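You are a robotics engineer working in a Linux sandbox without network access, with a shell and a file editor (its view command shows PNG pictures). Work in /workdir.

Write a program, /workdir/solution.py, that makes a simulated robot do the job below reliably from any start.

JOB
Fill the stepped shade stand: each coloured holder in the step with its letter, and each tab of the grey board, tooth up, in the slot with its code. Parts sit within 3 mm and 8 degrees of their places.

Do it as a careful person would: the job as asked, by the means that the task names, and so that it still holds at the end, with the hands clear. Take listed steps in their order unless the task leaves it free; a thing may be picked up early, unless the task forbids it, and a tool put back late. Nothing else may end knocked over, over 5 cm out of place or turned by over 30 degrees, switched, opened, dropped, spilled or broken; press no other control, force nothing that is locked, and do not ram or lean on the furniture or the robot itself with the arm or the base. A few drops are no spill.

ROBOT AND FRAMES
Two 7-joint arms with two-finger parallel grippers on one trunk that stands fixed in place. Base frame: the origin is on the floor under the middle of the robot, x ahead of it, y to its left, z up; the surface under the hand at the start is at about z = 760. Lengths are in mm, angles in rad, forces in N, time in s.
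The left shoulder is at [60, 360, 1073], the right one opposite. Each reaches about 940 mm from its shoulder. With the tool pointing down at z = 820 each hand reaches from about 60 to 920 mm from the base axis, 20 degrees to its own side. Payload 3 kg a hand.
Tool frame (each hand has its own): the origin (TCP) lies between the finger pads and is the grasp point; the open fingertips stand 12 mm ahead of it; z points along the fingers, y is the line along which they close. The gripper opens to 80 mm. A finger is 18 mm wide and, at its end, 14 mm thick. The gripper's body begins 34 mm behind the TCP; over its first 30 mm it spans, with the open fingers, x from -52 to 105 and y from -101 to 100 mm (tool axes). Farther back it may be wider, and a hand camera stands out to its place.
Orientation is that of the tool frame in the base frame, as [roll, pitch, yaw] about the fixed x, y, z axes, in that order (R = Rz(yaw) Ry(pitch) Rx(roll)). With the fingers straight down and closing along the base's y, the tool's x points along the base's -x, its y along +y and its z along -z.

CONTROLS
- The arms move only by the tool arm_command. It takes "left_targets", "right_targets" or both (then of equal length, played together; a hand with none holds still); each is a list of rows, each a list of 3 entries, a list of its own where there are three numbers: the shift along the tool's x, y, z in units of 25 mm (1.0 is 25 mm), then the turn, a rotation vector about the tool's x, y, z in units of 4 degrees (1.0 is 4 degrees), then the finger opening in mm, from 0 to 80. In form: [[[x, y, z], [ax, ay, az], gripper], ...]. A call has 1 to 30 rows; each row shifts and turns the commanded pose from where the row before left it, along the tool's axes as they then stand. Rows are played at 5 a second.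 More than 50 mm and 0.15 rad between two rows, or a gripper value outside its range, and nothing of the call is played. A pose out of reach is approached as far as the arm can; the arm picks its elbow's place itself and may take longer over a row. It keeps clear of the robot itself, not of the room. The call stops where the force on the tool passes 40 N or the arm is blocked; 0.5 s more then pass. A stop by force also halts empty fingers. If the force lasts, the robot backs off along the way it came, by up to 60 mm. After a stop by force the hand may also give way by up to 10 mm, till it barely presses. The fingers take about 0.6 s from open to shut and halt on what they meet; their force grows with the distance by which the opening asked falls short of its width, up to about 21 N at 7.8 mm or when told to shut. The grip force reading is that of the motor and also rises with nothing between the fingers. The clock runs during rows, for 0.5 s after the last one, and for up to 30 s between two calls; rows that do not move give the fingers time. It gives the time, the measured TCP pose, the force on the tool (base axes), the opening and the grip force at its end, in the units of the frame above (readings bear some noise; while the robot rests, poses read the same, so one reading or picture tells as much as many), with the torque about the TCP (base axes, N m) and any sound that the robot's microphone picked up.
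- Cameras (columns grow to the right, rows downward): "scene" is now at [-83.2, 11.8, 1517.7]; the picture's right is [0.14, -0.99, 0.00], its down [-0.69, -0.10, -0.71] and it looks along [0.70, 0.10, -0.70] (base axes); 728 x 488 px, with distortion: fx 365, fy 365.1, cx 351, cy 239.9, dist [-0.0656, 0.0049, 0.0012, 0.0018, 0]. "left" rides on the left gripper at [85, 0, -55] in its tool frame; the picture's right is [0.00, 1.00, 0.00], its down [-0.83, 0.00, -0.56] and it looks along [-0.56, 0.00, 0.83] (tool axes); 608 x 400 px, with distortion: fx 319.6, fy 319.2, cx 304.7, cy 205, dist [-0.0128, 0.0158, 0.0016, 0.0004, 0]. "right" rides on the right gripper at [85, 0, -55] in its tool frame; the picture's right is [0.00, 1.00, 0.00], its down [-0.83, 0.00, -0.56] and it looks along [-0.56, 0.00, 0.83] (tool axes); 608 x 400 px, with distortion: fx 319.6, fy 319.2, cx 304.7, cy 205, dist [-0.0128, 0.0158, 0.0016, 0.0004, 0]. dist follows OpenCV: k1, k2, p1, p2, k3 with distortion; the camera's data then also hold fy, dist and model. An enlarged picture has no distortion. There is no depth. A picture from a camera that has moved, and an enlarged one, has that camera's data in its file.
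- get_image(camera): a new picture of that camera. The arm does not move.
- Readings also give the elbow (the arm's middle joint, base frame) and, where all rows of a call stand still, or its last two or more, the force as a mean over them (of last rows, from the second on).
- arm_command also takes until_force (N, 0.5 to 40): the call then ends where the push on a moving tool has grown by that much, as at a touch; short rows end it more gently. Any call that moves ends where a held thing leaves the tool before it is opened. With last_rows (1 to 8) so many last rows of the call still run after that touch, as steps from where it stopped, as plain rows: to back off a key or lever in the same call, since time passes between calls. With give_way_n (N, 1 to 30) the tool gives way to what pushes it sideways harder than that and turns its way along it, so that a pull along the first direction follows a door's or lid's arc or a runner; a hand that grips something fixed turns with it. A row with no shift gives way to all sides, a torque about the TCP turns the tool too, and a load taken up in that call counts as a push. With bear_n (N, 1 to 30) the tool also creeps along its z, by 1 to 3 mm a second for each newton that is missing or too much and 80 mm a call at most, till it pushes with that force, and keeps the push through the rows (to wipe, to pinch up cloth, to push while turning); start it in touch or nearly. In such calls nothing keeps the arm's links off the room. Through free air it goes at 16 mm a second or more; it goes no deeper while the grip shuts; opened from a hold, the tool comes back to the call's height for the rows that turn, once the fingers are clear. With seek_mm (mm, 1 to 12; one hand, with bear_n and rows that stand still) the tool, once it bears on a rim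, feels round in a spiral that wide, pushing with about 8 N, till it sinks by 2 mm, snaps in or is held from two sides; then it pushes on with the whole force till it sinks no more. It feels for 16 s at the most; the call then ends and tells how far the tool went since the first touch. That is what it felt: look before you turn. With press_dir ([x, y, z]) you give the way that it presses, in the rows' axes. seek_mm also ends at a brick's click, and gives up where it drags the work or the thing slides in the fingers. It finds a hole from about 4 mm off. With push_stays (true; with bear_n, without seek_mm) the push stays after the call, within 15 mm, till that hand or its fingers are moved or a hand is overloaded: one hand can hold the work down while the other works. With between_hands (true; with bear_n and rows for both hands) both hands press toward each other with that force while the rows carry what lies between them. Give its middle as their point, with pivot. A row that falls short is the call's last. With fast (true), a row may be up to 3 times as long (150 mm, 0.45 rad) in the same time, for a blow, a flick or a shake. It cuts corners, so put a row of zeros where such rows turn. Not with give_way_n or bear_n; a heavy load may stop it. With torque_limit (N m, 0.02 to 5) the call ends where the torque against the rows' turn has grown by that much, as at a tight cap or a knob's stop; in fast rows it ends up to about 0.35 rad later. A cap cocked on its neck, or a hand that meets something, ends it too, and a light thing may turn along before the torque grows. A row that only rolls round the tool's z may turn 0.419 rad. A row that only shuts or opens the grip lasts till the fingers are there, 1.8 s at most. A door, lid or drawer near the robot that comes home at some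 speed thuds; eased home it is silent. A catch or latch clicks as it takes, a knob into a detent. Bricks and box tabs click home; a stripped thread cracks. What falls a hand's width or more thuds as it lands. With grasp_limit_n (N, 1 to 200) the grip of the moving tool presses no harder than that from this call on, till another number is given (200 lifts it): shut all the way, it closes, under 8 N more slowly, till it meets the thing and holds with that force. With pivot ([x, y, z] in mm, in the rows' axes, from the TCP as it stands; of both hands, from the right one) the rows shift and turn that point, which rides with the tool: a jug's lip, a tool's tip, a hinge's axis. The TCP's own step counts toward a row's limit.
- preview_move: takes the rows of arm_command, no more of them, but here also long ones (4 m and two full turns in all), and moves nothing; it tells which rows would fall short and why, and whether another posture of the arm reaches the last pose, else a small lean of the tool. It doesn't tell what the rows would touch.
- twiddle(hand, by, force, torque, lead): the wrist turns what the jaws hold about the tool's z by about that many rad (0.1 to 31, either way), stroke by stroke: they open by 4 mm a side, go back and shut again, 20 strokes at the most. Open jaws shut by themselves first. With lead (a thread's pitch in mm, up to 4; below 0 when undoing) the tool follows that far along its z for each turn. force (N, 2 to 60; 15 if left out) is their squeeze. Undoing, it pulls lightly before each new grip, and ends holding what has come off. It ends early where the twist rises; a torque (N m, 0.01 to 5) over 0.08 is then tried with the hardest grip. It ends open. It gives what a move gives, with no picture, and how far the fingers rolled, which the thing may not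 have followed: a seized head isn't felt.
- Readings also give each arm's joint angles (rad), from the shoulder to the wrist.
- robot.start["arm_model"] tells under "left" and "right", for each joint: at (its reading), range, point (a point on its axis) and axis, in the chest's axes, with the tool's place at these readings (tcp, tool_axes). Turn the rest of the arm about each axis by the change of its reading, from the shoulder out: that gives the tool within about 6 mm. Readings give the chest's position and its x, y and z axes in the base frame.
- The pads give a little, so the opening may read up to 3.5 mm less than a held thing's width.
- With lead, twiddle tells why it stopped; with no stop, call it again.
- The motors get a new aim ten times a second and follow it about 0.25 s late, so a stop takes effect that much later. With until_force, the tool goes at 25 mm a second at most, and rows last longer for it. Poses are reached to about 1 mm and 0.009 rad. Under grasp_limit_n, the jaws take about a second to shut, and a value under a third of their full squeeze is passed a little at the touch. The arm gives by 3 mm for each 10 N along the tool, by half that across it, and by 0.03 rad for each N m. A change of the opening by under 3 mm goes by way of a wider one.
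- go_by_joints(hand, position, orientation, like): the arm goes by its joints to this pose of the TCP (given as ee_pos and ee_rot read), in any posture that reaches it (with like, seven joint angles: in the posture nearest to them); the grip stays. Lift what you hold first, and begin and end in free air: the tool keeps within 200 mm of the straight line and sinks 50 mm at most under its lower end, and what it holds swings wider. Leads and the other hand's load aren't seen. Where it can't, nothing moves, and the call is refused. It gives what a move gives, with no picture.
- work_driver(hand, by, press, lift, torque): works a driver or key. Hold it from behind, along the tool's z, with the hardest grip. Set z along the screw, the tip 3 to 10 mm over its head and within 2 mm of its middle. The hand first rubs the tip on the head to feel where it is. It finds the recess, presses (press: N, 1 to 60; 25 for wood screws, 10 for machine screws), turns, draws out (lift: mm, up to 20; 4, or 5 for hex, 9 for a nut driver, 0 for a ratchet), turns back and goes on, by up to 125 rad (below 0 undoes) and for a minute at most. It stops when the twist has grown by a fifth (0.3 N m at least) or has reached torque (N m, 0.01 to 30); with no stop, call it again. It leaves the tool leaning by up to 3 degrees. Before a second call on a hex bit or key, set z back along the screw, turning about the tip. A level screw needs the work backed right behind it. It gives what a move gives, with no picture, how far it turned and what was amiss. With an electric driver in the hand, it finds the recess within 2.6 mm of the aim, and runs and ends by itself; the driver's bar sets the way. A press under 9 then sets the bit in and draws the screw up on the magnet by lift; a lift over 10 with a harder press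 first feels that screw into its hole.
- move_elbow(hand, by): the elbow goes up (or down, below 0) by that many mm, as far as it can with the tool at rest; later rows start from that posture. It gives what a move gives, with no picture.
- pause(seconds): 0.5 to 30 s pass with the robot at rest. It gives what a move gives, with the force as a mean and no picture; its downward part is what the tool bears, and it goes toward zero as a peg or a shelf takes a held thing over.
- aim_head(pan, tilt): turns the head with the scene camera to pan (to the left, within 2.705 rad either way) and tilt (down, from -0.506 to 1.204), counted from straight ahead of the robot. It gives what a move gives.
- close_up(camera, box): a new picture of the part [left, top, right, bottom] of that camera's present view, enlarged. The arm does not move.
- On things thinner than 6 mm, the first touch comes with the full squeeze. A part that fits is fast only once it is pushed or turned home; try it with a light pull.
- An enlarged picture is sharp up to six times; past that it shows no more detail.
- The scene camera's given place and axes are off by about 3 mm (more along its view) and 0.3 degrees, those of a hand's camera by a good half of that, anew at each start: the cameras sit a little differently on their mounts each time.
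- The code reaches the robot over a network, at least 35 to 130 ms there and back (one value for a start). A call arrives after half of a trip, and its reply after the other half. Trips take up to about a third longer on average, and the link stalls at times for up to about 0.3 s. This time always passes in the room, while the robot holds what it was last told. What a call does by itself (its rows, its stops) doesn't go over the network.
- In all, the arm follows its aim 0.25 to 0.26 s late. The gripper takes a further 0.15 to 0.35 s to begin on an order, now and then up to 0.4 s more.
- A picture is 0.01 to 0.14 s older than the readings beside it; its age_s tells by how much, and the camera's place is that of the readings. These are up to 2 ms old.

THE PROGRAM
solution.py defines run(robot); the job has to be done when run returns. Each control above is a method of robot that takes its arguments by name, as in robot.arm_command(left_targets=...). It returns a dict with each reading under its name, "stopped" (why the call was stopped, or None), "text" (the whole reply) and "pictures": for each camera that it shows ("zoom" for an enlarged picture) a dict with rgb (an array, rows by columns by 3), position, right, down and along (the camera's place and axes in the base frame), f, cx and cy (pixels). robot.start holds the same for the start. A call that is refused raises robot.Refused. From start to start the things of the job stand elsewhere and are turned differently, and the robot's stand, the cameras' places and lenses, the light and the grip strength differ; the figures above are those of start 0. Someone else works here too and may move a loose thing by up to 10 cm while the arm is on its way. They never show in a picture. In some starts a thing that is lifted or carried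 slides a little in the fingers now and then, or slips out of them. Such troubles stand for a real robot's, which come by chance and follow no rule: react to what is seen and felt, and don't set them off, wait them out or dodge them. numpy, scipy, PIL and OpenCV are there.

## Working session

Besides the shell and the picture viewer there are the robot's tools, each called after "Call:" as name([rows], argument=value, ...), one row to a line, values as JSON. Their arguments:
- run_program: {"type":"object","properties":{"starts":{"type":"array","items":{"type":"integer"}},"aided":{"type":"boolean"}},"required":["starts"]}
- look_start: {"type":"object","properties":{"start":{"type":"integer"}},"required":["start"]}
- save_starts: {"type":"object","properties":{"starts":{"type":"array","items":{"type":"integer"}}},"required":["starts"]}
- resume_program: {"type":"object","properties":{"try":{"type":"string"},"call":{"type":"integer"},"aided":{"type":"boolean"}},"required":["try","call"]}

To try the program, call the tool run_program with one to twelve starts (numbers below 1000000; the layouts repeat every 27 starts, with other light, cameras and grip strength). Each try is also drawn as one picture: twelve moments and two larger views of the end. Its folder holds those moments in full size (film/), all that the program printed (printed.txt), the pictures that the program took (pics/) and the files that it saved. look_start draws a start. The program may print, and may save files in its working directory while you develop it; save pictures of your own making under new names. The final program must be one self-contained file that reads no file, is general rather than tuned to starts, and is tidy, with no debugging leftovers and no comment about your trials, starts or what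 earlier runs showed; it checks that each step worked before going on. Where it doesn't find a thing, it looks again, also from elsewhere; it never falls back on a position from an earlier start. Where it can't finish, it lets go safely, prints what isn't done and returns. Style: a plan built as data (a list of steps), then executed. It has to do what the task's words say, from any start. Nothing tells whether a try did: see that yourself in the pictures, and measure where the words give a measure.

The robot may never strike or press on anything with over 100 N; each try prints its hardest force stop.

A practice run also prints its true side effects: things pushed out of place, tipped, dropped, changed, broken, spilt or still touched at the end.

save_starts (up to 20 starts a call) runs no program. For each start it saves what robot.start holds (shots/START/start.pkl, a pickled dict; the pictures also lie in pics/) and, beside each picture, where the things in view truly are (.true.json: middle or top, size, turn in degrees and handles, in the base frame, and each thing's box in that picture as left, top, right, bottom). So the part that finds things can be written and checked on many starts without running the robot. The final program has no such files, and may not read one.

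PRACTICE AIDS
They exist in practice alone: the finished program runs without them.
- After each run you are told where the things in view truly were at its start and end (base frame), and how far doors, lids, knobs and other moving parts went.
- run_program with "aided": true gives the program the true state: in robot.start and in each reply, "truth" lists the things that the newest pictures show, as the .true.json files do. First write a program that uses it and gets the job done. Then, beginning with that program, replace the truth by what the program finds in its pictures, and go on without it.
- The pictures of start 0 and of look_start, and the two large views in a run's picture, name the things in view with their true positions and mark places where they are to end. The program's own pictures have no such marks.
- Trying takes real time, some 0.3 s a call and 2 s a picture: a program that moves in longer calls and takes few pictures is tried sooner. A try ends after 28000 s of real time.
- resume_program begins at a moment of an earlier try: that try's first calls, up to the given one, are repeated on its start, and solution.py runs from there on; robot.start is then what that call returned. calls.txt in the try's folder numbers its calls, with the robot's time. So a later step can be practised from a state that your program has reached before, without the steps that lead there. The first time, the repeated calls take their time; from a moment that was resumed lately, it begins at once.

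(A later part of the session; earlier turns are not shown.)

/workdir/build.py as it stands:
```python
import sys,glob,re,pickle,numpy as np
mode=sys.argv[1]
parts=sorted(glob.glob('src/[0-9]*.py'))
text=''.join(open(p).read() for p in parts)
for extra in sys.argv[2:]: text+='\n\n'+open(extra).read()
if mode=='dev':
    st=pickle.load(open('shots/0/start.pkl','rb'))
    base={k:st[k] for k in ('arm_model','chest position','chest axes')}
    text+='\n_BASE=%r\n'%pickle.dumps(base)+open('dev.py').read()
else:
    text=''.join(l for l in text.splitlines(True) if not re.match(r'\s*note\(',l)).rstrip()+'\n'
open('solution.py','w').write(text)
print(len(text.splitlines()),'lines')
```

```bash
cd /workdir; sed -n 1,360p src/6_job.py
```

```text
# ---------------------------------------------------------------------------- what is where

OPEN_SPOTS = [(-70, 0), (-52, -135), (-52, 135)]


class Desk:
    """What is known of the desk and the things on it."""

    def __init__(self):
        self.board, self.stand = Thing("the board", BOARD), Thing("the stand", STAND)
        self.holders = {letter: Holder(letter) for letter in LETTERS}
        self.tabs = {code: Tab(code) for code in CODES}
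        self.parts = [*self.holders.values(), *self.tabs.values()]
        self.sockets = [Berth(self.board, shift(x, y), SOCKET_DEPTH) for x, y in SOCKETS]
        self.homes = {}
        for (letter, digit), tab in self.tabs.items():
            floor = shift(SLOT_X, SLOT_Y[digit], HOLDER_HEIGHT - SLOT_DEPTH)
            self.homes[tab] = Berth(self.holders[letter], floor, SLOT_DEPTH)
        self.chart = self.grounds = None
        self.scans = []

    def on_board(self, points):
        return place(self.board.frame, points)

    def solids(self, *without):
        return [(thing.frame, thing.shape.boxes) for thing in [self.board, self.stand, *self.parts]
                if thing.frame is not None and thing not in without]

    def terrain(self, without=None, lean=False):
        return Terrain(self.chart, self.grounds[lean], self.board.frame, self.solids(without))

    def draw_map(self):
        """Works out from the scans how high the clutter beside and behind the board stands."""
        points = np.vstack([place(view.frame, cloud) for view, cloud in self.scans])
        ranges = np.concatenate([norm(cloud, axis=1) for _, cloud in self.scans])
        x, y, _ = place(inv(self.board.frame), points).T
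        around = (x > -BOARD_HALF[0]) & ((x > BOARD_HALF[0]) | (abs(y) > BOARD_HALF[1]))
        around &= points[:, 2] > DESK_Z + LOWEST
        chart = Chart(self.chart.xy.mean((0, 1)), 399, 621, 3.0)
        maps = clutter_heights(clutter_edges(chart, points[around], ranges[around]))
        self.grounds = [np.float32(DESK_Z + chart.value(heights, self.chart.xy, 0)) for heights in maps]
        note("map", np.save("heights.npy", maps))

    def at_home(self, part):
        return part.berth is not None and part.berth is self.homes[part]

    def waiting_tabs(self, letters=LETTERS):
        return [tab for code, tab in self.tabs.items() if code[0] in letters and not self.at_home(tab)]

    def free_sockets(self):
        return [socket for socket in self.sockets if all(tab.berth is not socket for tab in self.parts)]

    def note_place(self, part, frame):
        """Notes where a part has been seen, and what it sits in there."""
        part.frame, part.berth = frame, None
        for berth in [self.homes[part]] + (self.free_sockets() if isinstance(part, Tab) else []):
            if berth.carrier.frame is not None and np.less(part.offset_from(berth.frame), part.tolerance).all():
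                part.frame, part.berth = berth.frame, berth
        if isinstance(part, Tab) and part.berth:
            part.sighting = None

    def relocate(self, thing, motion):
        """Notes that a thing has moved; the parts that sit in it have gone along."""
        thing.frame = motion @ thing.frame
        for part in self.parts:
            if part.berth and part.berth.carrier is thing:
                self.relocate(part, motion)

    @contextlib.contextmanager
    def supposing(self, berths):
        """Within the block, the given parts sit in the given berths."""
        truth = {part: (part.frame, part.berth) for part in berths}
        try:
            for part, berth in berths.items():
                part.frame, part.berth = berth.frame, berth
            yield
        finally:
            for part in berths:
                part.frame, part.berth = truth[part]

    def open_spots(self, part, rests):
        """Free places on the front of the board, for the part turned in each of the given ways."""
        terrain, spots = self.terrain(part), []
        for (x, y), yaw, rest in itertools.product(OPEN_SPOTS, range(0, 360, 45), rests):
            turned = turn("z", yaw) @ rest @ shift(*-part.shape.centre)
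            frame = shift(x, y, -place(turned, part.shape.corners)[:, 2].min()) @ turned
            points = place(frame, part.shape.skin)
            if terrain.room(self.on_board(points), 6) > -1 and points[:, 0].min() > -BOARD_HALF[0] - 4:
                spots.append(Berth(self.board, frame, 0.0))
        return spots

    def stops_for(self, part):
        """Free places where the part can be put down, to be taken up again in another way."""
        if isinstance(part, Tab):
            return self.free_sockets()
        return self.open_spots(part, [turn("x", pitch) for pitch in (0, 90, -90)])


# ---------------------------------------------------------------------------- moving and looking

class Lookout(Desk):
    """The robot at the desk: it moves one arm at a time through free air, and looks at things."""

    def __init__(self, robot):
        super().__init__()
        self.robot = robot
        self.arms = [Arm(robot, side) for side in SIDES]
        self.scene_lens = Lens(robot.start["pictures"]["scene"])
        self.scene_camera = camera_frame(robot.start["pictures"]["scene"])
        self.busy_arm = self.held = self.grip = None

    @staticmethod
    def parking_place(arm):
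        side = SIDES[arm.side]
        return shift(385, 450 * side, 940) @ turn("z", -45 * side) @ DOWN

    def travel(self, arm, goal, opening=None):
        """Takes an arm through free air to the goal; the other arm makes way first."""
        if self.busy_arm not in (None, arm):
            self.park()
        self.busy_arm = arm
        arm.raise_elbow()
        opening = arm.width if opening is None else opening
        carried = np.vstack([both_fingers(FINGER_SKIN, width) for width in (arm.width, opening)])
        if self.held:
            carried = np.vstack([carried, place(inv(self.grip.frame), self.held.shape.skin)])
        terrain = self.terrain(self.held)
        routes = [terrain.route(arm.model, [arm.aim, goal], carried)]
        for x, y in [(-60, 60)] if self.held else [(-190, 140), (-60, 60)]:
            if min(cost for _, cost in routes) > 90:
                hub = self.on_board((x, y * SIDES[arm.side], 0))
                hub[2] = max(DESK_Z + 130, min(arm.aim[2, 3], goal[2, 3]))
                turning = [shift(*hub - frame[:3, 3]) @ frame for frame in (arm.aim, goal)]
                routes.append(terrain.route(arm.model, [arm.aim, *turning, goal], carried))
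                note("detour", np.array([cost for _, cost in routes]))
        if not self.held:
            arm.opening = opening
        arm.move(min(routes, key=lambda route: route[1] + 2 * len(route[0]))[0], wait=1)
        if self.held:
            self.held.frame = arm.pose @ inv(self.grip.frame)

    def park(self):
        if self.busy_arm:
            self.travel(self.busy_arm, self.parking_place(self.busy_arm))
            self.busy_arm = None

    def overview(self, points=None):
        """A picture from the head, enlarged around the points if any are given."""
        self.park()
        box = self.scene_lens.box_around(self.scene_camera, points)
        picture = self.robot.close_up(camera="scene", box=box)["pictures"]["zoom"]
        return View(picture, self.scene_lens, camera_frame(picture))

    def desk_overview(self):
        return self.overview(self.on_board(corners_of(block(200, 400, 0, 200, 50))))

    def watch(self, target, offsets, points=None, arms=None, yaw=-45, subject=None):
        """A picture of the target from a hand's camera, taken from about one of the offsets."""
        terrain = self.terrain(subject)
        choices = []
        for arm, offset in itertools.product([self.busy_arm] if self.held else arms or self.arms, offsets):
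            offset = self.board.frame[:3, :3] @ offset
            cost, tool = terrain.viewpoint(arm.model, target, offset, yaw * SIDES[arm.side])
            choices.append((cost + 3 * (arm is not self.busy_arm), arm, tool))
        cost, arm, tool = min(choices, key=lambda choice: choice[0])
        if tool is None:
            raise Trouble("no hand can get to look there")
        note("watch", arm.side, target, cost, tool[:3, 3], heading(tool[:, 1]) - 90, np.degrees(np.arccos(-tool[2, 2])))
        self.travel(arm, tool, opening=80.0)
        return arm.look(points)

    def watch_from(self, arm, look, points=None):
        target, eye = np.multiply(look[:2], (1, SIDES[arm.side], 1))
        return self.watch(self.on_board(target), [eye - target], points, [arm], look[2])

    def scan(self, view):
        """Measures the depths in the view just taken, by two more pictures from close by."""
        arm, terrain, others = self.busy_arm, self.terrain(), []
        middle = arm.aim
        for axis in view.frame[:3, :2].T:
            tools = np.array([shift(*step * axis) @ middle for step in (BASELINE, -BASELINE)])
            costs = terrain.strain(arm.model, tools, (80, 80), spare=4) - tools[:, 2, 3] / BASELINE
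            if np.isinf(costs).all():
                return
            arm.move([tools[costs.argmin()]], wait=1)
            others.append(arm.look())
        self.scans.append((view, surface_points(view, others)))

    def for_seeing(self, thing, view):
        """The view, told which other things may hide the thing."""
        view = copy.copy(view)
        view.solids = view.solids + self.solids(thing)
        return view

    def check_carrier(self, thing, view, far=False):
        """Brings the board, or the stand with its holders, up to date; tells if the view shows it."""
        shape, view = thing.shape, copy.copy(view)
        seated = [holder for holder in self.holders.values() if thing is self.stand and self.at_home(holder)]
        for holder in seated:
            shape = shape.joined(HOLDER, holder.berth.local[:3, 3])
        view.solids = view.solids + self.solids(thing, *seated)
        fit = find_level(shape, thing.frame, view) if far else refit_level(shape, thing.frame, view, 4.5)
        note("carrier", thing, fit.support, thing.middle(fit.frame) - thing.middle(), heading((inv(thing.frame) @ fit.frame)[:, 0]))
        if fit.support > 0.55:
            self.relocate(thing if thing is self.board else self.stand, fit.frame @ inv(thing.frame))
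        return fit.support > 0.55 or (fit.support > 0.42 and thing.offset_from(fit.frame)[0] < 1)

    def search_carriers(self):
        """Finds the board and the stand anew; each look goes a little past them, for a held part."""
        missing = [self.stand, self.board]
        for past in ((0, 110, 0), (0, -110, 0), (-100, 0, 0), (100, 0, 0)):
            view = self.watch(self.stand.middle() + past, [(-90, 0, 260)], yaw=0)
            missing = [thing for thing in missing if not self.check_carrier(thing, view, far=True)]
            if not missing:
                return
        raise Trouble(f"{missing[0]} is nowhere to be seen")

    def inspect(self, part):
        """Has a close look at a part where it is thought to be, and finds it anew if it is not there."""
        if part.frame is not None:
            view = self.watch(part.middle(), part.viewing_offsets, part.surroundings(), subject=part)
            if isinstance(part, Holder) and self.at_home(part):
                self.check_carrier(self.stand, view)
            part.sighting = self.for_seeing(part, view)
            fit = part.refit(part.frame, part.sighting)
            note("inspect", part, fit.support, part.middle(fit.frame) - part.middle(), np.degrees(rotation_of(inv(part.frame) @ fit.frame)))
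            if fit.support > part.least_support:
                return self.note_place(part, fit.frame)
        last, part.frame, part.berth = part.frame, None, None
        search = self.search_holder if isinstance(part, Holder) else self.search_tab
        self.note_place(part, search(part, last))

    def search_views(self):
        """Ever new sets of pictures of the desk, first from the head and then from the hands."""
        if all(self.holders[letter].berth is None for letter in LETTERS):
            yield [view for view, _ in self.scans]
        yield [self.desk_overview()]
        for arm in self.arms:
            yield [self.watch_from(arm, look) for look in SURVEY[1:]]

    def resting_guesses(self, view, x, y, yaw):
        """Where a holder may rest that a view shows at (x, y), taken to lie on the desk."""
        guesses = [(x, y, DESK_Z + 3, yaw)]
        for _, z in STEPS:
            ground = self.stand.frame[2, 3] + z + 3
            spot = view.eye + ((x, y, DESK_Z + 18) - view.eye) * (1 - (ground - DESK_Z) / (view.eye[2] - DESK_Z - 18))
            if norm((spot - self.stand.middle())[:2]) < 85:
                guesses.append((*spot[:2], ground, yaw))
        return guesses

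    def search_holder(self, holder, last):
        chart = Chart(self.on_board((50, 0, 0)), 220, 460, 3.0)
        hints = [] if last is None else [(1, *holder.middle(last)[:2], heading(last[:, 0]))]
        spotted = (guess for views in self.search_views() for guess in guess_holder(holder.code, views, chart))
        for merit, x, y, yaw in itertools.islice(itertools.chain(hints, spotted), 6):
            spot = np.array([x, y, DESK_Z + 18])
            note("guess", holder, merit, spot)
            for eye in ((-60, 0, 190), (-30, 110, 170), (-30, -110, 170)):
                try:
                    view = self.watch(spot, [eye], spot + corners_of(block(70, 70, 0, 0)))
                except Trouble:
                    continue
                closer = guess_holder(holder.code, [view], Chart(spot, 130, 130, 3.0))
                if not closer:
                    break
                holder.sighting = self.for_seeing(holder, view)
                guesses = self.resting_guesses(view, *closer[0][1:]) + [(x, y, DESK_Z + 3, yaw)]
                fit = fit_holder(holder.code, guesses, holder.sighting)
                note("search", holder, fit.support, holder.middle(fit.frame), np.degrees(rotation_of(fit.frame)))
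                if fit.support > holder.least_support:
                    return fit.frame
        raise Trouble(f"{holder} is nowhere to be seen")

    def search_tab(self, tab, last):
        raise Trouble(f"{tab} is nowhere to be seen")


# ---------------------------------------------------------------------------- handling

HOVER = 45.0

# Where a part is tried, one after another, relative to where its berth is seen; None is a fresh look.
NUDGES = [(0, 0), (0, 0), (1.5, 0), (-1.5, 0), (0, 1.8), (0, -1.8), None, (0, 0), (3, 0), (-3, 0), (0, 3.6), (0, -3.6)]

Leg = namedtuple("Leg", "arm grip berth")


class Handler(Lookout):
    """Takes parts up and puts them down."""

    def legs_to(self, part, goal):
        """The cheapest series of legs that takes the part to the berth; empty if there is none."""
        terrain = self.terrain(part)
        frames, _, taking, leaving, dislike, _ = map(np.array, zip(*part.grips))
        dislike = dislike + np.random.default_rng(part.mishaps).random(len(frames)) * min(part.mishaps, 3)
        dislike = 6 + np.concatenate([dislike + 0.5 * (arm is not self.busy_arm) for arm in self.arms])

        def strains(frame, openings):
            return np.concatenate([terrain.strain(arm.model, frame @ frames, openings) for arm in self.arms])

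        berths = [goal]
        departures = [strains(part.levelled(), taking) + dislike]
        arrivals = [strains(raised(goal.frame, part.drop), leaving)]
        if np.isinf(departures[0]).all() or np.isinf(arrivals[0]).all():
            return []
        if np.isinf(departures[0] + arrivals[0]).all():
            berths = self.stops_for(part) + berths
            at_stops = [strains(stop.frame, taking) for stop in berths[:-1]]
            departures, arrivals = departures + [strain + dislike for strain in at_stops], at_stops + arrivals
        costs = np.array(departures)[:, None] + np.array(arrivals)[None]
        chain = cheapest_chain(np.pad(costs.min(2), ((0, 1), (1, 0)), constant_values=np.inf))
        choices = [divmod(costs[a, b - 1].argmin(), len(frames)) for a, b in zip(chain, chain[1:])]
        return [Leg(self.arms[arm], part.grips[grip], berths[b - 1]) for (arm, grip), b in zip(choices, chain[1:])]

    def makeshift_grip(self, part):
        """The arm and grip that best fit the little room round a lying part, if any does."""
        terrain, spine, found = self.terrain(part, lean=True), part.spine(), []
        in_spine = inv(spine) @ part.levelled()
        straight = np.array([1, 0, 1, 0, 1, 0])

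        def cost(choices, arm, flip):
            tools, openings = part.makeshift_tools(choices.T, flip)
            swung = spine @ tools @ inv(part.makeshift_tools(choices.T * straight, flip)[0]) @ in_spine
            knocks = terrain.room(place_all(swung, part.shape.skin[::5]), 1) < -10
            return (terrain.crowding(arm.model, spine @ tools, openings) + part.dislikes @ abs(choices)
                    + 12 * knocks + TOUCHING * np.maximum(0, np.ceil(openings - 80)))

        for arm, end, flip in itertools.product(self.arms, part.leeway[0], (-90, 90)):
            bounds = [sorted((0, end))] + part.leeway[1:]
            best = differential_evolution(cost, bounds, (arm, flip), maxiter=24, popsize=16, seed=part.mishaps,
                                          polish=False, vectorized=True, updating="deferred")
            note("makeshift", part, arm.side, flip, best.fun, best.x)
            (tool, held), (taking, _) = part.makeshift_tools(best.x * [np.ones(6), straight], flip)
            if best.fun < TOUCHING:
                found.append((arm, Grip(inv(in_spine) @ held, part.breadth(), taking, part.breadth() + 16,
                                        best.fun, inv(held) @ tool)))
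        return min(found, key=lambda pair: pair[1].cost, default=(None, None))

    def makeshift_legs(self, part, goal):
        """Legs that first take a part out of a tight spot and lay it down in the open."""
        arm, grip = self.makeshift_grip(part)
        spots = self.open_spots(part, [inv(part.spine()) @ part.levelled() @ shift(*part.shape.centre)])
        if arm and spots:
            tools = np.array([raised(spot.frame, 3) @ grip.frame for spot in spots])
            strains = self.terrain(part).strain(arm.model, tools, [grip.leaving] * len(spots))
            for k in strains.argsort()[:np.isfinite(strains).sum()]:
                with self.supposing({part: spots[k]}):
                    onward = self.legs_to(part, goal)
                if onward:
                    return [Leg(arm, grip, spots[k])] + onward
        return []

    def make_room(self, part):
        """Moves the nearest tab that can be moved to a socket farther from the part; tells if one was."""
        def distance(place_or_tab):
            return norm((place_or_tab.frame[:3, 3] - part.middle())[:2])

        for tab in sorted((tab for tab in self.waiting_tabs() if tab.berth), key=distance):
            for socket in sorted(self.free_sockets(), key=distance, reverse=True):
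                if distance(tab) < min(130, distance(socket) - 30):
```

```bash
cd /workdir; sed -n 360,700p src/6_job.py; cat dev.py; cat tabfind.py
```

```text
                if distance(tab) < min(130, distance(socket) - 30):
                    legs = self.legs_to(tab, socket)
                    if len(legs) == 1:
                        self.carry(tab, legs[0])
                        return True
        return False

    def holds(self, arm):
        skew = gap(np.eye(4), self.grip.slack)[1]
        return -0.5 - 0.3 * min(self.grip.width, 10) < arm.width - self.grip.width < 1.5 + skew / 3

    def check_hold(self, arm):
        if not self.holds(arm):
            raise Trouble(f"{self.held} is not properly between the fingers")

    def confirm(self, part, view):
        """Whether the view from over a part shows it where it was; its frame is made more exact."""
        if isinstance(part, Tab) and part.berth:
            return self.check_carrier(part.berth.carrier, view)
        view = self.for_seeing(part, view)
        fit = part.refit(part.frame, view, reach=3)
        note("hover", part, fit.support, part.middle(fit.frame) - part.middle(), np.degrees(rotation_of(inv(part.frame) @ fit.frame)))
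        if fit.support < 0.4 or np.greater(part.offset_from(fit.frame), (5, 9)).any():
            return False
        part.frame = fit_shape(part.shape, fit.frame, [view, part.sighting], HOLDER_DOUBT).frame
        note("both", part, part.middle(), np.degrees(rotation_of(part.frame)))
        return True

    @staticmethod
    def reach_down(arm, tool, to_ground):
        """Lowers the open fingers to the tool frame, or on to the ground just under it."""
        near = raised(tool, 2.0 * to_ground)
        arm.move([arm.aim_for(near)], pace=5, until_force=5)
        if gap(arm.pose, near)[0] > 4 or arm.force[2] > 4:
            raise Trouble("something is in the way of the fingers")
        arm.settle(near, within=1.0)
        if to_ground:
            arm.play([raised(arm.aim, -4.5)], pace=0.7, until_force=2)
            note("ground", (arm.pose - tool)[:3, 3], arm.force)

    def way_up(self, arm):
        """Frames that lift the held part, and draw it out from under anything that overhangs it."""
        terrain, load = self.terrain(self.held, lean=True), place(inv(self.grip.frame), self.held.shape.skin)
        ways = []
        for x, y, yaw in sorted(itertools.product(spread(24, 6), repeat=3), key=norm):
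            aside = shift(x, y) @ about(arm.aim[:3, 3], turn("z", yaw)) @ arm.aim
            ways.append([raised(blend(arm.aim, aside, share), height)
                         for height, share in ((4, 0), (9, 0), (18, 0.2), (30, 0.7), (HOVER, 1))])
            if terrain.room(place(ways[-1][-1], load), 4) > 0 and (len(ways) == 1 or terrain.crowding(
                    arm.model, np.array(ways[-1][2:]), [arm.width] * 3).max() < TOUCHING):
                note("way up", x, y, yaw)
                return ways[-1]
        return ways[0]

    def pick(self, arm, part, grip):
        """Takes the part up; tells whether it was still there."""
        self.travel(arm, raised(part.levelled() @ grip.frame @ grip.slack, HOVER), grip.taking)
        if not self.confirm(part, arm.look(part.surroundings(margin=15))):
            return False
        tool = part.levelled() @ grip.frame @ grip.slack
        self.reach_down(arm, tool, to_ground=isinstance(part, Tab) and part.lies())
        arm.set_fingers(0.0)
        x, _, z = place(inv(tool), arm.pose[:3, 3])
        self.held, self.grip, part.berth = part, grip._replace(frame=grip.frame @ shift(x, 0, z)), None
        note("gripped", part, arm.width, x, z, arm.force)
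        self.check_hold(arm)
        arm.move(self.way_up(arm))
        self.check_hold(arm)
        return True

    def line_up(self, arm, berth):
        """Goes over the berth and sees how the part sits in the fingers; tells if the berth is there."""
        part = self.held
        self.travel(arm, raised(berth.frame @ self.grip.frame, berth.depth + 12 if berth.depth else 22))
        self.check_hold(arm)
        view = arm.look(np.vstack([part.surroundings(), part.surroundings(raised(part.frame, -30))]))
        fit = part.refit_held(self.grip, self.for_seeing(part, view))
        note("held", part, arm.width, fit.support, part.middle(fit.frame) - part.middle(), np.degrees(rotation_of(inv(part.frame) @ fit.frame)))
        if fit.support > 0.5:
            part.frame = fit.frame
            self.grip = self.grip._replace(frame=inv(fit.frame) @ arm.pose)
        return not berth.depth or self.check_carrier(berth.carrier, view)

    def enter(self, arm, berth, nudge):
        """Lowers the part into the berth; tells if it went in, and lifts it off the rim if not."""
        part = self.held
        goal = berth.frame @ shift(*nudge) @ self.grip.frame
        fingers = place(goal, both_fingers(FINGER_SKIN, self.grip.leaving))
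        drop = max(part.drop if berth.depth else 1.0, 2.0 - self.terrain(part).room(fingers, 1))
        above = max(berth.depth, drop) + (4.5 if berth.depth else 16)
        arm.settle(raised(goal, above), inv(self.grip.frame)[:3, 3])
        note("settled", drop, (arm.pose @ inv(self.grip.frame) - raised(berth.frame, above))[:3, 3])
        stopped = arm.play([raised(arm.aim, drop - (arm.pose - goal)[2, 3])], pace=2.5, until_force=4)
        note("entered", bool(stopped), (arm.pose @ inv(self.grip.frame) - berth.frame)[:3, 3], arm.force, arm.width)
        self.check_hold(arm)
        if stopped and berth.depth and (arm.pose - goal)[2, 3] > max(drop + 1, berth.depth - part.safe_entry):
            arm.move([raised(arm.aim, 8)])
            return False
        return True

    def put(self, arm, berth):
        part = self.held
        for nudge in NUDGES:
            if nudge is None or not self.line_up(arm, berth):
                self.search_carriers()
            elif self.enter(arm, berth, nudge):
                self.let_go(arm)
                part.frame, part.berth = berth.frame, berth
                return
        raise Trouble(f"{part} does not go in")

    def let_go(self, arm):
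        part, self.held = self.held, None
        part.frame = arm.pose @ inv(self.grip.frame)
        arm.set_fingers(max(self.grip.leaving, arm.width + 5))
        arm.move([raised(arm.aim, height) for height in (5, 12, 25, HOVER)])

    def carry(self, part, leg):
        """Takes the part along one leg; if that fails, it is put back where it came from."""
        origin = part.berth or Berth(self.board, inv(self.board.frame) @ part.frame, 0.0)
        note("leg", part, leg.arm.side, leg.grip.frame[:3, 3], leg.grip.frame[:3, 2], leg.grip.width, leg.berth.local[:3, 3])
        try:
            if self.pick(leg.arm, part, leg.grip):
                self.put(leg.arm, leg.berth)
        except Trouble as trouble:
            print(f"{part}: {trouble}")
            note("TROUBLE", part, trouble)
            part.mishaps += 1
            self.back_out(leg.arm, origin)
        self.inspect(part)

    def back_out(self, arm, origin):
        """Frees the hand after something went wrong."""
        if self.held and self.holds(arm):
            with contextlib.suppress(Trouble):
                return self.put(arm, origin)
        if self.held:
            if arm.width > 1.5:
                arm.play([raised(arm.aim, DESK_Z + FINGER_TIP - arm.pose[2, 3])], pace=5, until_force=3)
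            self.let_go(arm)
        else:
            arm.move([raised(arm.aim, HOVER)])

    def bring(self, part, berth):
        """Takes a part to a berth, in as many legs as that needs, and sees that it is there."""
        if part.frame is None:
            self.inspect(part)
        for _ in range(10):
            if part.berth is berth:
                return
            loose = part.berth is None and part.lies()
            legs = self.legs_to(part, berth) or loose and self.makeshift_legs(part, berth)
            if legs:
                self.carry(part, legs[0])
            elif not (loose and self.make_room(part)):
                part.mishaps += 1
                raise Trouble(f"no hand has room to take {part} to its place")
        if part.berth is not berth:
            raise Trouble(f"{part} does not stay in its place")


# ---------------------------------------------------------------------------- the job

UNMAPPED_HEIGHT = 240.0

# Looks in the board's frame, for the left arm and mirrored for the right: (target, eye, tool yaw).
SURVEY = [((0, 380, 60), (-230, 520, 330), -30), ((50, 250, 70), (-230, 250, 330), 0),
          ((80, 270, 80), (-40, 110, 340), 40), ((120, 270, 60), (120, 110, 340), 60),
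          ((160, 90, 40), (130, 270, 340), -80)]
CALIBRATION = [((32, 0, 22), (150, 30, 230), -165), ((32, 0, 22), (32, 10, 260), -100),
               ((32, 0, 22), (10, 120, 230), -80), ((32, 0, 22), (-90, 0, 230), 0)]


class Job(Handler):
    """The steps that get the job done."""

    def clear_view(self):
        """Takes both arms to the side, keeping their height until they are off the desk."""
        for arm in self.arms:
            goal = self.parking_place(arm)
            arm.move([raised(goal, max(0.0, arm.pose[2, 3] - goal[2, 3])), goal])

    def find_board(self):
        for guess in guess_board(self.overview()):
            view = self.overview(place(guess, 1.3 * BOARD_WITH_STAND.corners))
            fit = fit_board(guess, view)
            if fit.support > 0.5:
                self.board.frame = self.stand.frame = fit.frame
                self.scene_lens.white = board_white(view, fit.frame)
                self.chart = Chart(self.on_board((60, 0, 0)), 400, 620, 1.0)
                over_desk = place(inv(fit.frame), self.chart.at(DESK_Z))[..., 0] > -BOARD_HALF[0] - 30
                self.grounds = [np.float32(DESK_Z + over_desk * UNMAPPED_HEIGHT)]
                return
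        raise Trouble("the stand is not in view")

    def map_desk(self):
        for arm, look in itertools.product(self.arms, SURVEY):
            self.scan(self.watch_from(arm, look))
        if len(self.scans) < 2 * len(SURVEY) - 1:
            raise Trouble("the desk has not been seen well enough")
        from_afar = self.board.frame
        fit = max((refit_board(from_afar, view) for view, _ in self.scans[2::5]), key=lambda fit: fit.support)
        note("near", fit.support, (fit.frame - from_afar)[:3, 3])
        if fit.support > 0.5:
            self.board.frame = self.stand.frame = fit.frame
            self.scene_lens.seat = inv(self.scene_camera) @ fit.frame @ inv(from_afar) @ self.scene_camera
        self.draw_map()

    def calibrate_cameras(self):
        stand = self.on_board(corners_of(block(62, 120, 20, 20, 32)))
        views = [self.watch_from(arm, look, stand) for arm in self.arms[::-1] for look in CALIBRATION]
        board = self.board.frame = self.stand.frame = calibrate(self.board.frame, views)
        for view in views:
            view.lens.white = board_white(view, board)
        letters = step_letters(views[-1], board, views[-1].lens.white)
        if letters is None:
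            raise Trouble("the letters of the steps are not clear")
        for letter, (x, z) in zip(letters, STEPS):
            self.homes[self.holders[letter]] = Berth(self.stand, shift(x, 0, z), POCKET_DEPTH)
        note("board", board[:3, 3], heading(board[:, 0]), letters)
        self.draw_map()

    def read_tabs(self):
        frames, matches = np.array([socket.frame for socket in self.sockets]), []
        for group in np.split(frames, 2):
            points = place_all(group, corners_of(block(8, 10, 0, TAB_LENGTH))).reshape(-1, 3)
            view = self.watch(points.mean(0), [(-150, 0, 160), (150, 0, 160)], points)
            matches += [code_matches(frame, view) for frame in group]
        matches = np.array(matches)
        sockets, codes = linear_sum_assignment(-matches)
        note("codes", [CODES[k] for k in codes], matches[sockets, codes], (matches.argmax(1) == codes).all())
        if matches[sockets, codes].min() < 0.4:
            raise Trouble("the codes of the tabs are not clear")
        for socket, code in zip(self.sockets, codes):
            self.note_place(self.tabs[CODES[code]], socket.frame)

    def find_holder(self, letter):
        self.inspect(self.holders[letter])

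    def seat_holder(self, letter):
        self.bring(self.holders[letter], self.homes[self.holders[letter]])

    def urgency(self, tab):
        """Tabs that are held by their edges go first, while there is room beside them."""
        legs = [] if tab.frame is None else self.legs_to(tab, self.homes[tab])
        if not legs:
            return (-tab.mishaps - 1,)
        first, last = legs[0], legs[-1]
        return -tab.mishaps, last.grip.width, first.grip.width, -len(legs), first.arm is self.busy_arm

    def insert_tab(self, letter):
        """Puts one more tab into the holder."""
        if self.at_home(self.holders[letter]) and self.waiting_tabs(letter):
            tab = max(self.waiting_tabs(letter), key=self.urgency)
            self.bring(tab, self.homes[tab])

    def has_way_home(self, tab, socket):
        """Whether the tab can be fetched from the socket once the rows before its own are full."""
        earlier = {other: self.homes[other] for other in self.waiting_tabs(LETTERS[:LETTERS.index(tab.code[0])])
                   if self.at_home(self.holders[other.code[0]])}
        with self.supposing({**earlier, tab: socket}):
            return bool(self.legs_to(tab, self.homes[tab]))

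    def free_tabs(self):
        """Moves each tab that full rows would box in to a socket that stays within reach."""
        for tab in self.waiting_tabs():
            if tab.berth and self.at_home(self.holders[tab.code[0]]) and not self.has_way_home(tab, tab.berth):
                for socket in sorted(self.free_sockets(), key=lambda socket: socket.local[0, 3]):
                    if len(self.legs_to(tab, socket)) == 1 and self.has_way_home(tab, socket):
                        self.bring(tab, socket)
                        break

    def check_work(self):
        """Looks over the filled stand, and more closely at each part that is in doubt."""
        view = self.watch(self.stand.middle() + (0, 0, 40), [(-130, 0, 160)],
                          place(self.stand.frame, corners_of(block(50, 60, 10, 100, 32))))
        if not self.check_carrier(self.stand, view):
            self.search_carriers()
        for tab in filter(self.at_home, self.tabs.values()):
            fit = tab.refit(tab.frame, self.for_seeing(tab, view))
            note("check", tab, fit.support, np.array(tab.offset_from(fit.frame)))
            if fit.support < tab.least_support or np.greater(tab.offset_from(fit.frame), tab.tolerance).any():
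                self.inspect(self.holders[tab.code[0]])
                self.inspect(tab)


Step = namedtuple("Step", "title action arguments needed")

SEATING = [Step(f"seat holder {letter}", Job.seat_holder, (letter,), False) for letter in LETTERS]
FILLING = {letter: [Step(f"put a tab into holder {letter}", Job.insert_tab, (letter,), False)] * len(SLOT_Y)
           for letter in LETTERS}

# The rows are filled from the front, since a full row keeps the hand from the one before it.
# A step that is already done costs nothing, so the repeats only catch up on what is missing.
PLAN = [
    Step("clear the view", Job.clear_view, (), True),
    Step("find the stand", Job.find_board, (), True),
    Step("map the desk", Job.map_desk, (), True),
    Step("calibrate the hand cameras", Job.calibrate_cameras, (), True),
    Step("read the tabs", Job.read_tabs, (), True),
    *[Step(f"find holder {letter}", Job.find_holder, (letter,), False) for letter in LETTERS],
    *SEATING,
    *FILLING["A"],
    *SEATING,
    Step("free the tabs that would be boxed in", Job.free_tabs, (), False),
    *FILLING["B"],
    *FILLING["C"],
    Step("check the work", Job.check_work, (), False),
    *SEATING,
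    *FILLING["A"], *FILLING["B"], *FILLING["C"],
    Step("clear the hands", Job.park, (), False),
]
ATTEMPTS = 3


def attempt(job, step):
    for _ in range(ATTEMPTS):
        try:
            step.action(job, *step.arguments)
            return True
        except (Trouble, job.robot.Refused) as trouble:
            print(f"{step.title}: {trouble}")
            note("TROUBLE", step.title, trouble)
    return False


def run(robot):
    job = Job(robot)
    for step in PLAN:
        note("STEP", step.title)
        if not attempt(job, step) and step.needed:
            break
    undone = [part.name for part in job.parts if not job.at_home(part)]
    print("Not in place: " + ", ".join(undone) if undone else "All holders and tabs are in their places.")


# ---- development wrapper
import pickle as _pk, time as _tm
class _Spy:
    def __init__(s, robot):
        s._r = robot; s.Refused = robot.Refused; s.start = dict(robot.start); s.n = 0; s.t = s.start.get('t'); s.truth = s.start.get('truth')
        if 'arm_model' not in s.start or 'left' not in s.start.get('pictures', {}):
            base = _pk.loads(_BASE)
            for k in base:
                if k == 'pictures' or k not in s.start: s.start[k] = base[k]
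        s.f = open('log.pkl', 'wb'); s._keep('start', {}, s.start)
    def _keep(s, name, kw, r):
        r = dict(r)
        if r.get('pictures'):
            r['pictures'] = {k: dict(p, rgb=cv2.imencode('.png', p['rgb'])[1]) for k, p in r['pictures'].items()}
        _pk.dump((name, kw, r), s.f); s.f.flush()
    def __getattr__(s, name):
        def call(**kw):
            s.n += 1
            try:
                r = getattr(s._r, name)(**kw)
            except s.Refused as e:
                s._keep(name, kw, {'refused': str(e)}); raise
            s._keep(name, kw, r); s.t = r.get('t', s.t); s.reply = r
            return r
        return call
_run = run
_DEV = None
def note(*a):
    line = ' '.join(str(np.round(np.asarray(x, float), 2).tolist()) if isinstance(x, (np.ndarray, float, np.floating)) else str(x) for x in a)
    with open('notes.txt', 'a') as f: f.write(f'[{_DEV.n} t{_DEV.t}] {line}\n')
def run(robot):
    global _DEV
    _DEV = _Spy(robot)
    t = _tm.process_time(); w = _tm.time()
    try:
        _run(_DEV)
    finally:
        note('END cpu', _tm.process_time() - t, 'wall', _tm.time() - w)
# ---------------------------------------------------------------------------- finding a fallen tab

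BAND_TINTS = {"A": (0.8, -0.35, -0.45), "B": (0.5, 0.3, -0.8), "C": (-0.72, 0.05, 0.68)}
BAND_MIDDLE = np.array([-TAB_HALF[0], 0, np.mean(TAB_BAND)])
TAB_TURNS = np.array([turn("z", yaw) @ turn("y", 90 - pitch) @ turn("z", roll) @ shift(*-BAND_MIDDLE)
                      for pitch in (0, 25, -25, 50, 70, 90) for roll in spread(90, 30)
                      for yaw in range(0, 360, 10) if pitch < 90 or roll == 0])
CODE_FACE = tab_face(-1, TAB_CODE_Z, 15)._replace(height=9)
CODE_SPOTS = face_points(CODE_FACE)[1::3, 1::3].reshape(-1, 3)
BAND_SPOTS = np.array([BAND_MIDDLE + (0, y, z + dz) for z in (0, -7.5, 7.5) for y in (-3, 0, 3) for dz in (-2, 0, 2)])
CODE_INK = {code: cv2.GaussianBlur(printed(CODE_FACE, [(code, 0, 0)], 8.6), (0, 0), 1.8)[1::3, 1::3].ravel()
            for code in CODES}
ANY_CODE = np.linalg.qr(np.c_[np.ones(len(CODE_SPOTS)), CODE_SPOTS[:, 1:], np.mean(list(CODE_INK.values()), 0)])[0]


def tint(view, letter):
    """How strongly each pixel leans toward the colour that goes with a letter, from 0 to 1."""
    white = np.float32(view.lens.white / view.lens.white.mean())
    hue = np.log(cv2.GaussianBlur(view.rgb, (0, 0), 1) / white + 15)
    hue -= hue.mean(2, keepdims=True)
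    toward = hue @ np.float32(BAND_TINTS[letter])
    return np.clip((toward - 2 * np.sqrt(abs((hue ** 2).sum(2) - toward ** 2))) / 0.15, 0, 1)


class LabelFinder:
    """Looks in a view for a tab's label: its code, and the coloured band on grey next to that."""

    def __init__(self, code, view, spot):
        self.view, self.distance, self.ink = view, norm(spot - view.eye), CODE_INK[code]
        self.dark = -cv2.GaussianBlur(view.rgb.mean(2), (0, 0), 0.3 * view.pixels_per_mm(spot))
        self.tint = tint(view, code[0])

    def matches(self, frames):
        """How well the view shows the label for each frame of the tab; 1 is best.

        Half of the score is for what sets the code apart from any other code.
        """
        rays = self.view.eye - frames[:, :3, 3]
        tints = self.view.read(place_all(frames, BAND_SPOTS), self.tint).reshape(len(frames), 3, -1).mean(2)
        score = 0.6 * (np.minimum((tints[:, 0] - tints[:, 1:].max(1)) / 0.6, 1) - 1)
        score -= -(frames[:, :3, 0] * rays).sum(1) < 0.35 * norm(rays, axis=1)
        dark = self.view.read(place_all(frames, CODE_SPOTS), self.dark)
        for common in (ANY_CODE[:, :3], ANY_CODE):
            seen, ink = (shades - shades @ common @ common.T for shades in (dark, self.ink))
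            score += 0.5 * seen @ ink / (norm(ink) * (norm(seen, axis=1) + 10))
        return score

    def bands(self, count=14):
        """Points that may be the band: coloured, with no colour on two opposite sides."""
        scale = self.view.focal / self.distance
        tints, angles = cv2.GaussianBlur(self.tint, (0, 0), 1.2 * scale), np.arange(8) * np.pi / 8
        merit = tints - np.min([np.maximum(np.roll(tints, step, (0, 1)), np.roll(tints, -step, (0, 1)))
                                for step in np.int32(7 * scale * np.c_[np.sin(angles), np.cos(angles)])], 0)
        peaks = np.argwhere((merit > 0.2) & (merit == cv2.dilate(merit, disc(int(3.5 * scale)))))
        pixels = peaks[np.argsort(-merit[tuple(peaks.T)])[:count], ::-1]
        rays = np.c_[(pixels - self.view.middle) / self.view.focal, np.ones(len(pixels))]
        return place(self.view.frame, rays * self.distance / norm(rays, axis=1, keepdims=True))

    def slid(self, frames, slides):
        """The frames, each moved along the line of sight by each of the distances."""
        ray = place(frames[0], BAND_MIDDLE) - self.view.eye
        return np.concatenate([shift(*slide * ray / norm(ray)) @ frames for slide in slides])

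    def guess(self):
        """The best fit of the label; its distance from the camera is vague."""
        facing_turns = TAB_TURNS[TAB_TURNS[:, :3, 0] @ self.view.frame[:3, 2] > 0.1]
        fits = [climb([self], self.slid(shift(*band) @ facing_turns, (-40, -5))) for band in self.bands()]
        return max(fits, key=lambda fit: fit.support, default=Fit(None, 0.0))


@functools.lru_cache
def small_moves(round_number):
    steps = np.random.default_rng(round_number).normal(size=(40, 6)) * (0.8, 0.8, 0.8, 0.07, 0.07, 0.14)
    return np.array([np.eye(4)] + [about(CODE_FACE.middle, motion_of(step * 0.8 ** round_number)) for step in steps])


def climb(finders, frames, rounds=9):
    """The best fit of a label that small moves from the frames lead to."""
    for round_number in range(rounds):
        merit = np.mean([finder.matches(frames) for finder in finders], 0)
        best = frames[np.argsort(-merit)[:8]]
        if merit.max() < min(0.1 + 0.12 * round_number, 0.6):
            break
        moved = (best[:, None] @ small_moves(round_number)).reshape(-1, 4, 4)
        frames = np.concatenate([moved, finders[0].slid(best, (-8, -3, 3, 8))])
    return Fit(best[0], merit.max())
```

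```bash
cd /workdir; export OMP_NUM_THREADS=1; python3 build.py dev; python3 -c "import solution"; ls runs | tail -15; free -m; for s in 171 168 169 180 188 198 166 178; do echo $s $((s%27)); done
```

```text
2044 lines
018_start44
018_start48
018_start50
019_start136
019_start139
019_start140
019_start145
019_start146
019_start148
019_start149
019_start150
019_start151
019_start155
019_start157
019_start160
               total        used        free      shared  buff/cache   available
Mem:            3987         381        3397          13         431        3605
Swap:              0           0           0
171 9
168 6
169 7
180 18
188 26
198 9
166 4
178 16
```

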